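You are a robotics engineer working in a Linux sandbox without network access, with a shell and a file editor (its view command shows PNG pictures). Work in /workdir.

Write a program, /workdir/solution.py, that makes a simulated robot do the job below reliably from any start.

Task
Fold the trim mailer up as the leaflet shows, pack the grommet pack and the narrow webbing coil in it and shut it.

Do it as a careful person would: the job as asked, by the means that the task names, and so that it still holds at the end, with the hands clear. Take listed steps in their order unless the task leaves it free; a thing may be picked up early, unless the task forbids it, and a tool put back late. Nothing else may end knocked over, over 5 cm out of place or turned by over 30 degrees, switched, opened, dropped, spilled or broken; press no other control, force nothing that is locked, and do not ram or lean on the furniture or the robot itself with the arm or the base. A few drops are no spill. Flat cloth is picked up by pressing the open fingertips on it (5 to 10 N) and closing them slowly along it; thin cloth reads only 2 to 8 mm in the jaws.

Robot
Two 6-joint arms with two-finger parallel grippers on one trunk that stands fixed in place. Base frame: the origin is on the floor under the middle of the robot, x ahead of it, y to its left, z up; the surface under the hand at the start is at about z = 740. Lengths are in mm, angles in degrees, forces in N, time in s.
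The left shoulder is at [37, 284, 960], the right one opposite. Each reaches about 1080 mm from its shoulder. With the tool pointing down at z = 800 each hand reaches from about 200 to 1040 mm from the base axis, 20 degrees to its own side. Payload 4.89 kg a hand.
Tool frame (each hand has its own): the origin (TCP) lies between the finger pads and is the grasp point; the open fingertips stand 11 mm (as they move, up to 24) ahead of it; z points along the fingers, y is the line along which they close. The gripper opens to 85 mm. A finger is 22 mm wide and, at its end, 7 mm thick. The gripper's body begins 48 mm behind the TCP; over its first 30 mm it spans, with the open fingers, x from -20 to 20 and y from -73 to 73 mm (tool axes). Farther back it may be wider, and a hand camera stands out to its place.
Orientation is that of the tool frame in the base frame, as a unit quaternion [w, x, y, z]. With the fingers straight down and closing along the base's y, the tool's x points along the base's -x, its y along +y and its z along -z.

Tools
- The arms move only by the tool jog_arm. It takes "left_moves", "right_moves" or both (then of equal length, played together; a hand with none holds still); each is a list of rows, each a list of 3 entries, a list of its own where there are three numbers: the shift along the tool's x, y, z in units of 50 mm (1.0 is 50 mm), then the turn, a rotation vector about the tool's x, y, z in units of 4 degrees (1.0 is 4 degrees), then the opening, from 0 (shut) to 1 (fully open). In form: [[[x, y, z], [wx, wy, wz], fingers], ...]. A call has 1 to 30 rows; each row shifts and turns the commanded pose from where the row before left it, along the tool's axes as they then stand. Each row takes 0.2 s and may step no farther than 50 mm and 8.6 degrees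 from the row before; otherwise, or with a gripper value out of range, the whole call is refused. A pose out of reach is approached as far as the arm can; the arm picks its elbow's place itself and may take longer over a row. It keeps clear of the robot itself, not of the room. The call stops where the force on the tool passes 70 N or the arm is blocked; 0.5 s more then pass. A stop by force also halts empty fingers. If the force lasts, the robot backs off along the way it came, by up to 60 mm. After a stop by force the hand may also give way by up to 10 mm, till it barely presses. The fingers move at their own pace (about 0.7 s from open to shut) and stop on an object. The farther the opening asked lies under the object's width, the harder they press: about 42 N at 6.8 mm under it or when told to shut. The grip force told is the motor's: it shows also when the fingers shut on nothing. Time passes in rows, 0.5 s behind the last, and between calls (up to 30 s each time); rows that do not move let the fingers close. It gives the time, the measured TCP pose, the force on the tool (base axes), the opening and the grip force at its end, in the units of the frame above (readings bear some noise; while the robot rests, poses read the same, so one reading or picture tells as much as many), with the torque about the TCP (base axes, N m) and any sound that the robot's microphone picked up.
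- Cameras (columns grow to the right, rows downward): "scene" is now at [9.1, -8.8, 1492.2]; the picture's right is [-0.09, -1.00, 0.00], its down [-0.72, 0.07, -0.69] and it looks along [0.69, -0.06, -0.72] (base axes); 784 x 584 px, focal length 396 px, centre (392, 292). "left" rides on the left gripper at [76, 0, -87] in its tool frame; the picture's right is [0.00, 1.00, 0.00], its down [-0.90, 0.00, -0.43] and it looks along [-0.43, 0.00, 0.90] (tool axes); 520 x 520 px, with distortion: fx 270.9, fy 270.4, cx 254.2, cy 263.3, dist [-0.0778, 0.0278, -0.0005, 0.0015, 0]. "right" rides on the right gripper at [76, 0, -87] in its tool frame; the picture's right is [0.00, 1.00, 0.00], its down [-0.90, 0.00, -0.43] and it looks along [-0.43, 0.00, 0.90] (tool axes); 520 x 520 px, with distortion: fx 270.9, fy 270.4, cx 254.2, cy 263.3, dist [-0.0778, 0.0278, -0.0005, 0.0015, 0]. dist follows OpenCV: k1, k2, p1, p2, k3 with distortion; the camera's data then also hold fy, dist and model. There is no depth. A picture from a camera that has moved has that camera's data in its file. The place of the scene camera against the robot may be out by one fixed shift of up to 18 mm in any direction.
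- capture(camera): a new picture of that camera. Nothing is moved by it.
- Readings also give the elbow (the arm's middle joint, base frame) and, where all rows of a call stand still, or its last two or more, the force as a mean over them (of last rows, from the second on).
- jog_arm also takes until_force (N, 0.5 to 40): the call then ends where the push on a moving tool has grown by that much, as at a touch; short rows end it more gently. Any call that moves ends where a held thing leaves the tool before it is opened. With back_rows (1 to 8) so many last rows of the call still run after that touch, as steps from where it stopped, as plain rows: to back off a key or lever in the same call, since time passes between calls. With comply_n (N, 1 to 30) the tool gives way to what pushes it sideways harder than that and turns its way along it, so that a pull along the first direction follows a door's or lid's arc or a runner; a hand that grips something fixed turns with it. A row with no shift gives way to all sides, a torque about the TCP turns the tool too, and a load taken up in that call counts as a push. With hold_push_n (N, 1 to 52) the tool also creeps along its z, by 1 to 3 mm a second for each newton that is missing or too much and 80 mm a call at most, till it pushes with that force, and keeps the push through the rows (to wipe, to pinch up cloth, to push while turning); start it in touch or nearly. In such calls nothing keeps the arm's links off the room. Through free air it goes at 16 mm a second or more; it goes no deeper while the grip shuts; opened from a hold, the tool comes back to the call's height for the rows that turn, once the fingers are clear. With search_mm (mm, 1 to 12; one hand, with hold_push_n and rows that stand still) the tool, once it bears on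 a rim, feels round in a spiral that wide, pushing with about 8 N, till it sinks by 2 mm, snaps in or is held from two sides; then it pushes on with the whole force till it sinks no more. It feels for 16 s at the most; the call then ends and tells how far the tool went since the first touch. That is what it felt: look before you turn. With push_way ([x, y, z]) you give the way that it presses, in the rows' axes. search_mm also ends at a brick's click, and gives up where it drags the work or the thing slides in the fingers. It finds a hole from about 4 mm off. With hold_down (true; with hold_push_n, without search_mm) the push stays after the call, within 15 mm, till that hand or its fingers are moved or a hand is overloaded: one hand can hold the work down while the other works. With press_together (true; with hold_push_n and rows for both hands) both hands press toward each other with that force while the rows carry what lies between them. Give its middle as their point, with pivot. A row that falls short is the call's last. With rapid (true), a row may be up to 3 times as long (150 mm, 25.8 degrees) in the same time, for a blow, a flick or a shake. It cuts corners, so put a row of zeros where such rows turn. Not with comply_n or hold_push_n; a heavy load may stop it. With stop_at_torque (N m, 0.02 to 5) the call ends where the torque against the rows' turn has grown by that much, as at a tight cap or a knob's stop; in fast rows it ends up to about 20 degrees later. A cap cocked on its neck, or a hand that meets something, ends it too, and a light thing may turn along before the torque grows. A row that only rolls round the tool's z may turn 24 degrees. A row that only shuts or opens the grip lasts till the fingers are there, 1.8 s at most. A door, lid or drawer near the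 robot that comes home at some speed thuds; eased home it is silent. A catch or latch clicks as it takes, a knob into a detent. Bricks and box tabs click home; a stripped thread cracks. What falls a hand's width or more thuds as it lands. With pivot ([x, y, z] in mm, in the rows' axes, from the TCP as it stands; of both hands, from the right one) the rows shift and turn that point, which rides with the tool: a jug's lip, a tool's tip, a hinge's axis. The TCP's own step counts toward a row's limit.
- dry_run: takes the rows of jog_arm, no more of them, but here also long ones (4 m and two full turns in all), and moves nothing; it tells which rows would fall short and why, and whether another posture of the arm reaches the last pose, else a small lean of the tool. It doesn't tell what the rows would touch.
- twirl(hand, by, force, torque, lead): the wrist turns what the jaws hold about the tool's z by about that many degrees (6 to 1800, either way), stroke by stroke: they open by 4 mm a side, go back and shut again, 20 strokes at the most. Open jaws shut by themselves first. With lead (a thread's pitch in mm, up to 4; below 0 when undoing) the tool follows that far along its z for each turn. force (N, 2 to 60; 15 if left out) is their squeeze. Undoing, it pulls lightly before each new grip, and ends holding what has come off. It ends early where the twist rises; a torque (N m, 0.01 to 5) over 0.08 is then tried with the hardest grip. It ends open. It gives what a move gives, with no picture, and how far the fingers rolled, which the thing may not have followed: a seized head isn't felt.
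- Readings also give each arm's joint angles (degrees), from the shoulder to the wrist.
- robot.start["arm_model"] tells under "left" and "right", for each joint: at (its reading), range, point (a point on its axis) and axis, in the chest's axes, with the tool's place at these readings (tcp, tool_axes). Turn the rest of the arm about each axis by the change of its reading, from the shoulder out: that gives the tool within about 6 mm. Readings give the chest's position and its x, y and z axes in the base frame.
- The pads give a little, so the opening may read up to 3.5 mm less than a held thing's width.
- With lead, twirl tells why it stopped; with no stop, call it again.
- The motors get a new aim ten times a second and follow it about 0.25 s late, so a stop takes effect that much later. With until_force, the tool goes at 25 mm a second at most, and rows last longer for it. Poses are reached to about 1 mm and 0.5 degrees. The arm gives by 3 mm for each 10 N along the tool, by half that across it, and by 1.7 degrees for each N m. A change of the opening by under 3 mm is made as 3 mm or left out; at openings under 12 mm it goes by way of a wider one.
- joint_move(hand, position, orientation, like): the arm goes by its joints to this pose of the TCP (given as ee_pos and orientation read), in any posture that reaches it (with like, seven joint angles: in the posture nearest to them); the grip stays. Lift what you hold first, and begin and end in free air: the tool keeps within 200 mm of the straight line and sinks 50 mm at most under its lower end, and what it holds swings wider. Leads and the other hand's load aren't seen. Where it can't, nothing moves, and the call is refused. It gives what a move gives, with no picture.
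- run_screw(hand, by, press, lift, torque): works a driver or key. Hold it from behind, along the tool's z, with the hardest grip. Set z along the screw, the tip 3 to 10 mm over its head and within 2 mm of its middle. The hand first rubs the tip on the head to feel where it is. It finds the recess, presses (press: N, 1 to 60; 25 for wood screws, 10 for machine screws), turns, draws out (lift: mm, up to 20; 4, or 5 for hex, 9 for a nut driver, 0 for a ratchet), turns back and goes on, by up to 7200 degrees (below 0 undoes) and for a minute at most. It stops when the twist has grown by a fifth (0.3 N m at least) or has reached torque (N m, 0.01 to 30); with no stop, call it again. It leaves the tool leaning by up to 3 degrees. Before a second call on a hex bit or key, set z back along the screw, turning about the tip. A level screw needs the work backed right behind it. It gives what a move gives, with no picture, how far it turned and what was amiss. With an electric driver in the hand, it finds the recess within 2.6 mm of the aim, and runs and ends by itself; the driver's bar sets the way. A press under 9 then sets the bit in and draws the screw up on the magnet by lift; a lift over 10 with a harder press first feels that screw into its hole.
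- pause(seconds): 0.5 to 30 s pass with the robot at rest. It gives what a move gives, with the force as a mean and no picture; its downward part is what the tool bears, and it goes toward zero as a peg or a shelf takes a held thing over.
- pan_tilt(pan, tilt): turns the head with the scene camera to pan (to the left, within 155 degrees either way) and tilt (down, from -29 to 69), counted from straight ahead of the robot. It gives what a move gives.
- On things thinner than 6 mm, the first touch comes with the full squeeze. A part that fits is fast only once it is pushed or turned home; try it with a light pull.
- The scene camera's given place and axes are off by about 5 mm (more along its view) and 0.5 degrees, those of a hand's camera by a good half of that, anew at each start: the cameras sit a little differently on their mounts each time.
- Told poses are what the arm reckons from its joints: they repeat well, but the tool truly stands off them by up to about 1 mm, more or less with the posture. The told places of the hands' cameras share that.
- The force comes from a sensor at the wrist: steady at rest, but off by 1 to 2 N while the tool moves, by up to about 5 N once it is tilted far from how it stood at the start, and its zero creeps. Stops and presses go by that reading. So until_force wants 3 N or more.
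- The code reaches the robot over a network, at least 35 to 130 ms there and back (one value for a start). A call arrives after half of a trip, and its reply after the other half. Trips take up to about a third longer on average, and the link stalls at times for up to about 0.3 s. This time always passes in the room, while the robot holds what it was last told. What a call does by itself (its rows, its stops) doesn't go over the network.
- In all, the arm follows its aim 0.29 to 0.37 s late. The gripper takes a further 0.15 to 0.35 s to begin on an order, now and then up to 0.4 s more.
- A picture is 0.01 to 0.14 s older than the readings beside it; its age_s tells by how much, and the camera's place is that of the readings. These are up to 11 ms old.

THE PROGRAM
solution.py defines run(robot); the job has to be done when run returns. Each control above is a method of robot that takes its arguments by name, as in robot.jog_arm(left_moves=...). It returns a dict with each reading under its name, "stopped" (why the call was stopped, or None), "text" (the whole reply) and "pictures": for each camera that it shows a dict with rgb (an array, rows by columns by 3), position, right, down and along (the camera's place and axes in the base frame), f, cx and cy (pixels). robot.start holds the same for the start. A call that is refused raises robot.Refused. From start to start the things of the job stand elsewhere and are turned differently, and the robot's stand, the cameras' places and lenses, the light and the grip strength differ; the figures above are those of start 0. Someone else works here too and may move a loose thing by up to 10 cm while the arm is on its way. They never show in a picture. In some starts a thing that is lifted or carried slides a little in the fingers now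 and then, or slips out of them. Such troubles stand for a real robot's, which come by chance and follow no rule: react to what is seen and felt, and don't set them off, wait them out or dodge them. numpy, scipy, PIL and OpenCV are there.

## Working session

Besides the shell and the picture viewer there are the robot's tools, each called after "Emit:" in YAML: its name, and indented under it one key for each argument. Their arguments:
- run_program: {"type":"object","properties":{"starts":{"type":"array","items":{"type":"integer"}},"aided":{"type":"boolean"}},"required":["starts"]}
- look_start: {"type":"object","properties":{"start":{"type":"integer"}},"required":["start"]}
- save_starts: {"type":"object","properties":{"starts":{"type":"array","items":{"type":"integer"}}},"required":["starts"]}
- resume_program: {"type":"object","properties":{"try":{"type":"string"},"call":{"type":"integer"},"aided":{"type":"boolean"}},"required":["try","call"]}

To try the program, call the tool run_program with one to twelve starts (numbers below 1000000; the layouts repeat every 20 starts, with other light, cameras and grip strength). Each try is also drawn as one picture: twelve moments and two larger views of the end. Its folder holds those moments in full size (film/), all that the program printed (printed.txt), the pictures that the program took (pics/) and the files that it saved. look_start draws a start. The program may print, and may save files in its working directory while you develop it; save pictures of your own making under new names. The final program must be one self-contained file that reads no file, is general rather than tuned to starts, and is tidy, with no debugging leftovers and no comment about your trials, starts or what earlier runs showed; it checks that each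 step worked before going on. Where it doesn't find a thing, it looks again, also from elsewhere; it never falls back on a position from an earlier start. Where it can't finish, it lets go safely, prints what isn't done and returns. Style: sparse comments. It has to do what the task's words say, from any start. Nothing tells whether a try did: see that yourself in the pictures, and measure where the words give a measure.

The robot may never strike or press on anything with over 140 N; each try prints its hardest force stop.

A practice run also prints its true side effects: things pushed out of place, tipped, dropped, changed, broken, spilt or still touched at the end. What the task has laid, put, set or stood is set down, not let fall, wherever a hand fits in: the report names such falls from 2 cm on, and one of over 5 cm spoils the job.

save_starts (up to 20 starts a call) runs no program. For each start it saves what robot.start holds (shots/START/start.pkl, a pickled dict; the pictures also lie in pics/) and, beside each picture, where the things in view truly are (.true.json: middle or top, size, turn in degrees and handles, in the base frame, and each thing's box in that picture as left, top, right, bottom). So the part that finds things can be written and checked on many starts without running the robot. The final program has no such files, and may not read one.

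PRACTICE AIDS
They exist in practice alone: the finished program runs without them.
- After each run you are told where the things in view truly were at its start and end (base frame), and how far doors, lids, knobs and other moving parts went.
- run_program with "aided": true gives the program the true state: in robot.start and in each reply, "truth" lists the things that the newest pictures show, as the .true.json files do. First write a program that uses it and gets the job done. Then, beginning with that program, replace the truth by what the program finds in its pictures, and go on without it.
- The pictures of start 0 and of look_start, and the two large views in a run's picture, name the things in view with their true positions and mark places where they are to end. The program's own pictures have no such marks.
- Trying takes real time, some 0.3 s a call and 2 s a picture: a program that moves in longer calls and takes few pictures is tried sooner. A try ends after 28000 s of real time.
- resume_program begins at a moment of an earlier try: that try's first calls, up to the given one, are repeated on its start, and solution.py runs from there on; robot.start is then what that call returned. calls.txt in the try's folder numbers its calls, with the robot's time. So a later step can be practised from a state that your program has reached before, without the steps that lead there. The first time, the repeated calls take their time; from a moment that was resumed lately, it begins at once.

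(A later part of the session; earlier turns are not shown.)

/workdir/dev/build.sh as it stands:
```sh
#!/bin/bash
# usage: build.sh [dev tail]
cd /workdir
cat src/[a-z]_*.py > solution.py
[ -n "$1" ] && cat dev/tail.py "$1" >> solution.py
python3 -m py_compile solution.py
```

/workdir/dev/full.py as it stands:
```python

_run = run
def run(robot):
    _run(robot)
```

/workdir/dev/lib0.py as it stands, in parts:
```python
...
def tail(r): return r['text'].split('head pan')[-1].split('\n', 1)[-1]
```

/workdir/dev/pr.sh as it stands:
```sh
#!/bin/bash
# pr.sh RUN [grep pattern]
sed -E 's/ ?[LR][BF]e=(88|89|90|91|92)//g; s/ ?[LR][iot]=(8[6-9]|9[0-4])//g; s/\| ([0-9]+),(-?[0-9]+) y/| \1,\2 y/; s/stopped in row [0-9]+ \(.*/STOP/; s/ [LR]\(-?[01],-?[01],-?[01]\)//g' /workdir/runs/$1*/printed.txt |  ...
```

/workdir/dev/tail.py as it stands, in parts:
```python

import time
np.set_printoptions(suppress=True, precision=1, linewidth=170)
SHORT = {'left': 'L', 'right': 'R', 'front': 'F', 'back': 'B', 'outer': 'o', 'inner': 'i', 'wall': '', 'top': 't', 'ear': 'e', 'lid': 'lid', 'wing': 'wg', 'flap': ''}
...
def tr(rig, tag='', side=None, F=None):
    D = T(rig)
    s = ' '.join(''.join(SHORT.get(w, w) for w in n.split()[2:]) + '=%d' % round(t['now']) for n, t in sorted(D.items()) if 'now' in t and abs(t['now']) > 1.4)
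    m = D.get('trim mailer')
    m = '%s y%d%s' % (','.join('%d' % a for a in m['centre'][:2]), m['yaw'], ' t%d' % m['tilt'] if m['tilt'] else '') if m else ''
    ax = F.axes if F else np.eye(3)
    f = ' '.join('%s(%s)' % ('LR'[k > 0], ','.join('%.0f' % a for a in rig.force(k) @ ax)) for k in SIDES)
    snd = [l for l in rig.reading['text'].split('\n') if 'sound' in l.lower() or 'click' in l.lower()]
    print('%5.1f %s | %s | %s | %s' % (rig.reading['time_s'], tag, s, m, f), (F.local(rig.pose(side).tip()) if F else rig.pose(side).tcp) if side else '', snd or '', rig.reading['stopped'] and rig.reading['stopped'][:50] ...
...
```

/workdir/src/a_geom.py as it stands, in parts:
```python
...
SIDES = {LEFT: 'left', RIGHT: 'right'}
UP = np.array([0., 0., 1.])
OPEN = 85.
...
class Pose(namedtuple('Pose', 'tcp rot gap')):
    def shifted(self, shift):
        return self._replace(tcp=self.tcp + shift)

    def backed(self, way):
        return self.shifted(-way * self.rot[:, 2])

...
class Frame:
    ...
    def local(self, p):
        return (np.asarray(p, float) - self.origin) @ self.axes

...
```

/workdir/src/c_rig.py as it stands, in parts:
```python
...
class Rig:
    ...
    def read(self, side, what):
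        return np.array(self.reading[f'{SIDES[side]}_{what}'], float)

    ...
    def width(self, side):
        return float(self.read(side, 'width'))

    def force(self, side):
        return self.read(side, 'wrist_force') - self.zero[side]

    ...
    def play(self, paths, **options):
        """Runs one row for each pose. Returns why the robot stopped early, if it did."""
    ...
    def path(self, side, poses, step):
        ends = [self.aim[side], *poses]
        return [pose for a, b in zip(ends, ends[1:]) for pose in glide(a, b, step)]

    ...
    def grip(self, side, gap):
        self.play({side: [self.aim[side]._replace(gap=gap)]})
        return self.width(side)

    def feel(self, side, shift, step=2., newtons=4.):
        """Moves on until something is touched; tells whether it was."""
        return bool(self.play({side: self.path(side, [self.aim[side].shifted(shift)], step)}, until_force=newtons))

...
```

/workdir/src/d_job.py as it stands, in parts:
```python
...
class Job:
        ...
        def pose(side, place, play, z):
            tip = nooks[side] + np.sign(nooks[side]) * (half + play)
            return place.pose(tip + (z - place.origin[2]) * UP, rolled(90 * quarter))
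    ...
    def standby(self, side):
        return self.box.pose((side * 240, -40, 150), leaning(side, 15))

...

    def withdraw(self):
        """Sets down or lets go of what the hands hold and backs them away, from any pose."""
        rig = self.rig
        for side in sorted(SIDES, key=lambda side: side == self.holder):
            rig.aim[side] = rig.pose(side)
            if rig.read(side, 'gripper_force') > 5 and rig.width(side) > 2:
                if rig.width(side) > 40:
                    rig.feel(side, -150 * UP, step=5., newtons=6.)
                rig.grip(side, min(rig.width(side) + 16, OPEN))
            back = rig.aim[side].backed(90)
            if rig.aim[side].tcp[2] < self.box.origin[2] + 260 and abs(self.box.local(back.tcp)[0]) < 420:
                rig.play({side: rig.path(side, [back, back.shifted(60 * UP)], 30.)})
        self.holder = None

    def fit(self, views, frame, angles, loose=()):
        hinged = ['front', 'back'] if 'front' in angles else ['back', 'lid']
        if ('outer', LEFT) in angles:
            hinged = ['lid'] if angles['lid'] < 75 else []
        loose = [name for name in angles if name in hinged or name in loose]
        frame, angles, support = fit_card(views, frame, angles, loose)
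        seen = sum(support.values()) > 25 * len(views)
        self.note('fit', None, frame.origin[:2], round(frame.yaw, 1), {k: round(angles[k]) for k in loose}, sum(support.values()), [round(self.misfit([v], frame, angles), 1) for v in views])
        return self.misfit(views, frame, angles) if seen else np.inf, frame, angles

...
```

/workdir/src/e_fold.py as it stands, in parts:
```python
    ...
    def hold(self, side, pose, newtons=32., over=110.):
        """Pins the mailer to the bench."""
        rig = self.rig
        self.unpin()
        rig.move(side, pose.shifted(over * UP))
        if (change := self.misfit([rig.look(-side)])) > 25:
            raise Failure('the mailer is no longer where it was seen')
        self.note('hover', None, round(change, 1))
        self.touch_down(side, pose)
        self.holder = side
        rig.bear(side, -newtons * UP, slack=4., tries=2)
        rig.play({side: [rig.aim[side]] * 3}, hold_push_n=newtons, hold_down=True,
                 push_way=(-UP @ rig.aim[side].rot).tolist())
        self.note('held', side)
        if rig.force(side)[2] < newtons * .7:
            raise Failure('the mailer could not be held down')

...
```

```bash
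cd /workdir; for s in 117 119 108; do echo == $s; dev/pr.sh 048_start$s 'survey|Trying|resumed|over |carried|set |held|rock|relief|packed|edge|pried|waited' | sed -E 's/\| [A-Za-z]+=[^|]*\|/|/' | cut -c1-150 | awk '/rock/{printf "r%s:%s ", $3,$4; next} /relief/{printf "rel%s ", $(NF>7?6:5); next} {print}'; done
```

```text
== 117
 11.2 surveyed [767.8  76.4 740. ] 153.8 918 0.1 |  | 768,76 y153 |   
 27.6 surveyed [722.   48.8 740. ] 156.7 419 0.1 |  | 722,48 y156 |   
 40.8 surveyed [690.1   2.9 739.4] -176.0 378 0.3 |  | 690,2 y-176 |   
 56.9 surveyed [680.4  15.1 739.4] -119.8 785 0.0 |  | 681,15 y-120 |   
 70.8 surveyed [647.2  -2.8 739.4] -95.9 754 0.0 |  | 647,-3 y-96 |   
 83.4 surveyed [639.9   4.2 739.4] -90.8 753 0.0 |  | 640,4 y-91 |   
 89.8 hover 0.0 |  | 640,4 y-91 |   
 96.1 held |  | 640,4 y-91 | L(-3,-4,35) [ 10.4 -39.2  11.8]  
103.2 edge [ 0.7 -0.4 -0. ] |  | 640,4 y-91 | L(-3,-4,35) [101.8 179.4   7.7]  STOP
115.0 pried | 641,4 y-91 | L(-3,-4,34)   
145.0 waited | 641,4 y-91 | L(-2,-3,34) R(-0,7,4) [73.  24.8 36.3]  
156.5 hover 0.0 | 640,4 y-92 |   
163.6 held | 641,4 y-92 | L(-5,-7,32) [-44.6  13.8   4.1]  
183.2 waited | 642,3 y-91 | L(-2,-3,30) R(2,-5,6)   
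rel1.0 rel1.0 230.2 DONE draw the mailer to the edge | | 591,4 y-88 |   
232.6 hover 0.0 | 591,4 y-88 |   
239.4 held | 591,4 y-88 | R(2,-6,33) [ 2.9 12.1  7.5]  
rel0.99 rel0.98 r1:9.2 r-3:9.5 r-6:11.2 r-9:12.8 339.4 hover 0.3 | 592,5 y-88 |   
346.3 held | 593,5 y-88 | L(-5,-6,33) [-3.5 11.3  7.1]  
r1:16.7 r4:11.2 r-3:10.1 r-6:11.2 r-9:12.8 407.6 DONE set the box back | | 650,7 y-88 |   
410.2 over grommet pack [ 943.  -305.   739.4] (array([ 940. , -301. ,  739.4]), 88) | 650,7 y-88 | [318.5 240.8 109. ]  
417.8 carried 52.4 | 650,7 y-88 | [320.  277.3  32.7]  
422.3 carried 52.4 | 650,7 y-88 | [37.2  3.5 42.6]  
425.2 set 52.4 | 650,7 y-88 | [37.1  4.2 16.4]  STOP
431.5 packed [37. 23.] | 650,7 y-88 |   
434.6 over webbing coil [835.  328.  739.4] (array([828. , 323. , 739.4]), 0) | 650,7 y-88 | [-318.5  164.3  111.6]  
442.0 carried 54.4 | 650,7 y-88 | [-308.6  190.4   31.9]  
446.1 carried 54.4 | 650,7 y-88 | [-37.4   3.2  40.4]  
448.9 set 54.4 | 650,7 y-88 | [-38.3   3.2  16. ]  STOP
455.5 packed [-27.  -4.] | 650,7 y-88 |   
rel| rel| 509.1 hover 0.0 | 657,5 y-87 |   
515.2 held | 657,5 y-87 | R(1,-1,15) [97.  8. 48.]  
== 119
 12.2 surveyed [763.7 -51.9 740. ] 33.8 867 0.0 |  | 763,-52 y34 |   
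 15.5 over webbing coil [666. 279. 740.] (array([669., 276., 740.]), 0) |  | 763,-52 y34 | [ 79.3 353.9 109.8]  
 22.5 carried 54.7 |  | 763,-52 y34 | [103.7 325.3  32.5]  
 24.2 carried 54.7 |  | 763,-52 y34 | [218.1 361.7  27.6]  
 26.5 set 54.7 |  | 763,-52 y34 | L(-0,0,2) [218.1 361.4   7.5]  STOP
 32.0 surveyed [764.2 -52.  740. ] 33.8 456 0.0 |  | 763,-52 y34 |   
 44.5 surveyed [703.9 -25.6 740.1] 9.4 403 0.0 |  | 703,-26 y10 |   
 58.8 surveyed [644.   -4.2 740.1] 5.7 317 0.0 |  | 643,-4 y6 |   
 75.8 surveyed [635.2  -0.4 740.1] -90.4 620 0.0 |  | 635,-1 y-90 |   
 81.5 hover 0.0 |  | 635,-1 y-90 |   
 87.4 held |  | 635,-1 y-90 | L(0,-3,32) [ 10.5 -39.2  11.8]  
 95.0 edge [ 0.3  0.6 -0.1] |  | 635,-1 y-90 | L(-0,-3,32) [100.7 179.1   7.7]  STOP
104.9 pried | 635,-1 y-90 | L(0,-3,32)   
132.6 waited | 635,-1 y-91 | L(-1,-4,32) R(-1,7,5) [72.9 24.  35.6]  
144.2 hover 0.0 | 635,-1 y-91 |   
150.7 held | 635,-1 y-91 | L(-3,-7,32) [-45.4  13.4   3.6]  
170.8 waited | 636,-1 y-91 | L(-3,-3,31) R(2,-5,6)   
rel1.0 rel1.0 219.0 DONE draw the mailer to the edge | | 588,-1 y-90 |   
221.3 hover 0.0 | 588,-1 y-90 |   
228.5 held | 589,-1 y-90 | R(5,-6,31) [ 4.2 11.   7.4]  
rel0.98 rel0.99 r-3:9.7 r-6:10.8 r-9:12.7 r-12:14.4 322.0 hover 0.1 | 590,-1 y-90 |   
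328.4 held | 590,-1 y-90 | L(-3,-6,33) [-3.7 12.   6.9]  
resumed after STOP
r1:9.1 r-3:10.1 r-6:11.2 r-9:12.7 384.2 DONE set the box back | | 647,-1 y-90 |   
387.1 over grommet pack [ 858.  -244.   740.1] (array([ 854. , -241. ,  740.1]), 46) | | 647,-1 y-90 | [219.5 185.3 111.9]  
393.8 carried 52.1 | 647,-1 y-90 | [240.7 204.9  32.9]  
398.9 carried 52.1 | 647,-1 y-90 | [37.   4.6 41.9]  
401.6 set 52.1 | 647,-1 y-90 | R(0,-0,2) [37.6  5.  16.7]  STOP
408.2 packed [38. 22.] | 647,-1 y-90 |   
410.7 over webbing coil [743.  375.  740.1] (array([744. , 369. , 740.1]), 0) | 647,-1 y-90 | [-377.5   63.2  110.1]  
418.6 carried 55.3 | 647,-1 y-90 | [-369.    98.2   32.1]  
422.3 carried 55.3 | 647,-1 y-90 | [-36.9   5.1  43.2]  
425.1 set 55.3 | 647,-1 y-90 | [-36.9   5.4  15.3]  STOP
430.9 packed [-26.  -4.] | 647,-1 y-90 |   
rel| rel| 482.5 hover 0.0 | 653,0 y-90 |   
488.0 held | 653,0 y-90 | L(-2,-0,-0) R(2,1,11) [96.8  9.  48.3]  
Trying to shut the lid: the mailer could not be held down.
496.9 hover 0.0 | 653,-7 y-91 |   
502.4 held | 653,-7 y-91 | R(2,-3,11) [97.3  7.7 48.2]  
Trying to shut the lid: the mailer could not be held down.
511.2 hover 0.0 | 653,-12 y-91 |   
516.7 held | 654,-12 y-91 | R(0,-2,13) [97.1  8.5 48.2]  
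== 108
 12.9 surveyed [716.5 -40.9 740. ] -104.7 874 0.0 |  | 717,-42 y-105 |   
 16.3 over grommet pack [ 784. -232.  740.] (array([ 786., -231.,  740.]), 96) |  | 717,-42 y-105 | [181.   83.  111.6]  
 23.8 carried 52.1 |  | 717,-42 y-105 | [166.2 115.7  32.2]  
 25.6 carried 52.1 |  | 717,-42 y-105 | [309.1 111.8  27.9]  
 27.9 set 52.1 |  | 717,-42 y-105 | R(0,0,3) [309.2 111.8   8.4]  STOP
 33.8 surveyed [716.8 -41.2 740. ] -104.7 498 0.0 |  | 717,-42 y-105 |   
 50.2 surveyed [637.7   0.9 738.7] -90.5 708 0.0 |  | 638,0 y-91 |   
 56.9 hover 0.0 |  | 638,0 y-91 |   
 63.3 held |  | 638,0 y-91 | L(-2,-6,34) [ 10.3 -40.3  12.1]  
 71.1 edge [0.5 0.3 0.7] |  | 638,0 y-91 | L(-3,-6,34) [101.  179.2   8.3]  STOP
 82.2 pried | 638,0 y-91 | L(-2,-6,34)   
111.4 waited | 638,0 y-91 | L(-2,-4,34) R(2,8,5) [73.  25.3 35.7]  
124.1 hover 0.0 | 638,-1 y-91 |   
131.1 held | 638,-1 y-91 | L(-3,-6,31) [-44.4  12.4   4.2]  
150.8 waited | 639,-1 y-91 | L(-3,-3,30) R(2,-8,6)   
rel1.0 rel1.0 201.7 DONE draw the mailer to the edge | | 590,0 y-89 |   
204.6 hover 0.0 | 590,0 y-89 |   
211.4 held | 590,0 y-89 | R(5,-7,31) [ 3.5 11.   8.1]  
rel0.99 rel0.93 r1:9.1 r-3:9.5 r-6:10.6 r-9:12.5 312.4 hover 0.3 | 591,1 y-89 |   
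319.3 held | 591,1 y-89 | L(-5,-5,32) [-3.2 11.9  7.3]  
resumed after STOP
r1:9.5 r-3:9.9 r-6:11.8 r-9:13.3 383.6 DONE set the box back | | 648,1 y-89 |   
386.2 over grommet pack [ 746.6 -368.4  740. ] (array([ 744. , -368. ,  738.7]), 90) | 648,1 y-89 | [372.1  54.  113.8]  
393.6 carried 52.1 | 648,1 y-89 | [372.9  84.   32.2]  
397.5 carried 52.1 | 648,1 y-89 | [37.4  3.8 42. ]  
400.3 set 52.1 | 648,1 y-89 | [37.6  3.7 15.7]  STOP
406.6 packed [ 33. -13.] | 648,1 y-89 |   
409.7 over webbing coil [910.  321.  738.7] (array([910. , 322. , 738.7]), 0) | 648,1 y-89 | [-316.2  237.1  111.6]  
417.1 carried 55.5 | 648,1 y-89 | [-313.3  269.4   31.7]  
421.7 carried 55.5 | 648,1 y-89 | [-37.9   3.   39.9]  
424.3 set 55.5 | 648,1 y-89 | L(-0,1,2) [-38.    3.2  16. ]  STOP
430.5 packed [-27.  -4.] | 648,1 y-89 |   
rel| rel| 486.0 hover 0.3 | 655,1 y-88 |   
492.1 held | 655,1 y-88 | R(1,-4,15) [97.   8.2 48.7]  
```

```bash
cd /workdir && python3 - <<'E'
def sub(path, old, new, count=1):
    s = open(path).read()
    assert old in s, (path, old[:60])
    open(path, 'w').write(s.replace(old, new, count))
p='src/e_fold.py'
sub(p, '''        rig.play({side: [rig.aim[side]] * 3}, hold_push_n=newtons, hold_down=True,
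                 push_way=(-UP @ rig.aim[side].rot).tolist())
        self.note('held', side)
        if rig.force(side)[2] < newtons * .7:
''', '''        rig.play({side: [rig.aim[side]] * 3}, hold_push_n=newtons + float(np.clip(rig.zero[side][2], -6, 6)),
                 hold_down=True, push_way=(-UP @ rig.aim[side].rot).tolist())
        self.note('held', side, rig.zero[side])
        if rig.force(side)[2] < newtons / 2:
''')
s = open('src/d_job.py').read()
a, b = s.index('    def withdraw('), s.index('    def fit(')
s = s[:a] + '''    def withdraw(self):
        """Sets down or lets go of what the hands hold and backs them away, from any pose."""
        rig = self.rig
        for side in sorted(SIDES, key=lambda side: side == self.holder):
            rig.aim[side] = rig.pose(side)
            if rig.read(side, 'gripper_force') > 5 and rig.width(side) > 2:
                if rig.width(side) > 45:
                    rig.feel(side, -150 * UP, step=5., newtons=6.)
                rig.grip(side, min(rig.width(side) + 16, OPEN))
            lifted = rig.aim[side].shifted(15 * UP * (side == self.holder))
            if np.linalg.norm(lifted.tcp - self.standby(side).tcp) > 30 and self.box.local(lifted.tcp)[2] < 260:
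                rig.play({side: rig.path(side, [lifted, lifted.backed(90), lifted.backed(90).shifted(60 * UP)], 30.)})
        self.holder = None

''' + s[b:]
open('src/d_job.py', 'w').write(s)
t = open('dev/tail.py').read()
t = t.replace("import time\n", '''import time, builtins
def print(*a, **k):
    with open('log.txt', 'a') as f: builtins.print(*a, **k, file=f)
    if str(a[0]).startswith(('Trying', 'Stopped', 'FAIL')) or ECHO: builtins.print(*a, **k)
ECHO = False
''')
t = t.replace("    def run(robot):\n        job = Job(robot)", "    def run(robot):\n        global ECHO; ECHO = True\n        job = Job(robot)")
t = t.replace("    ax = F.axes", "    s += ''.join(' %s%d,%d,%d' % (n[0], *D[n]['centre']) for n in ('grommet pack', 'narrow webbing coil') if n in D and tag.startswith(('surv', 'over', 'DONE', 'carr', 'set', 'down')))\n    ax = F.axes")
open('dev/tail.py', 'w').write(t)
E
sed -i 's#/printed.txt#/log.txt#' dev/pr.sh; dev/build.sh dev/full.py
```

```text
(no output)
```

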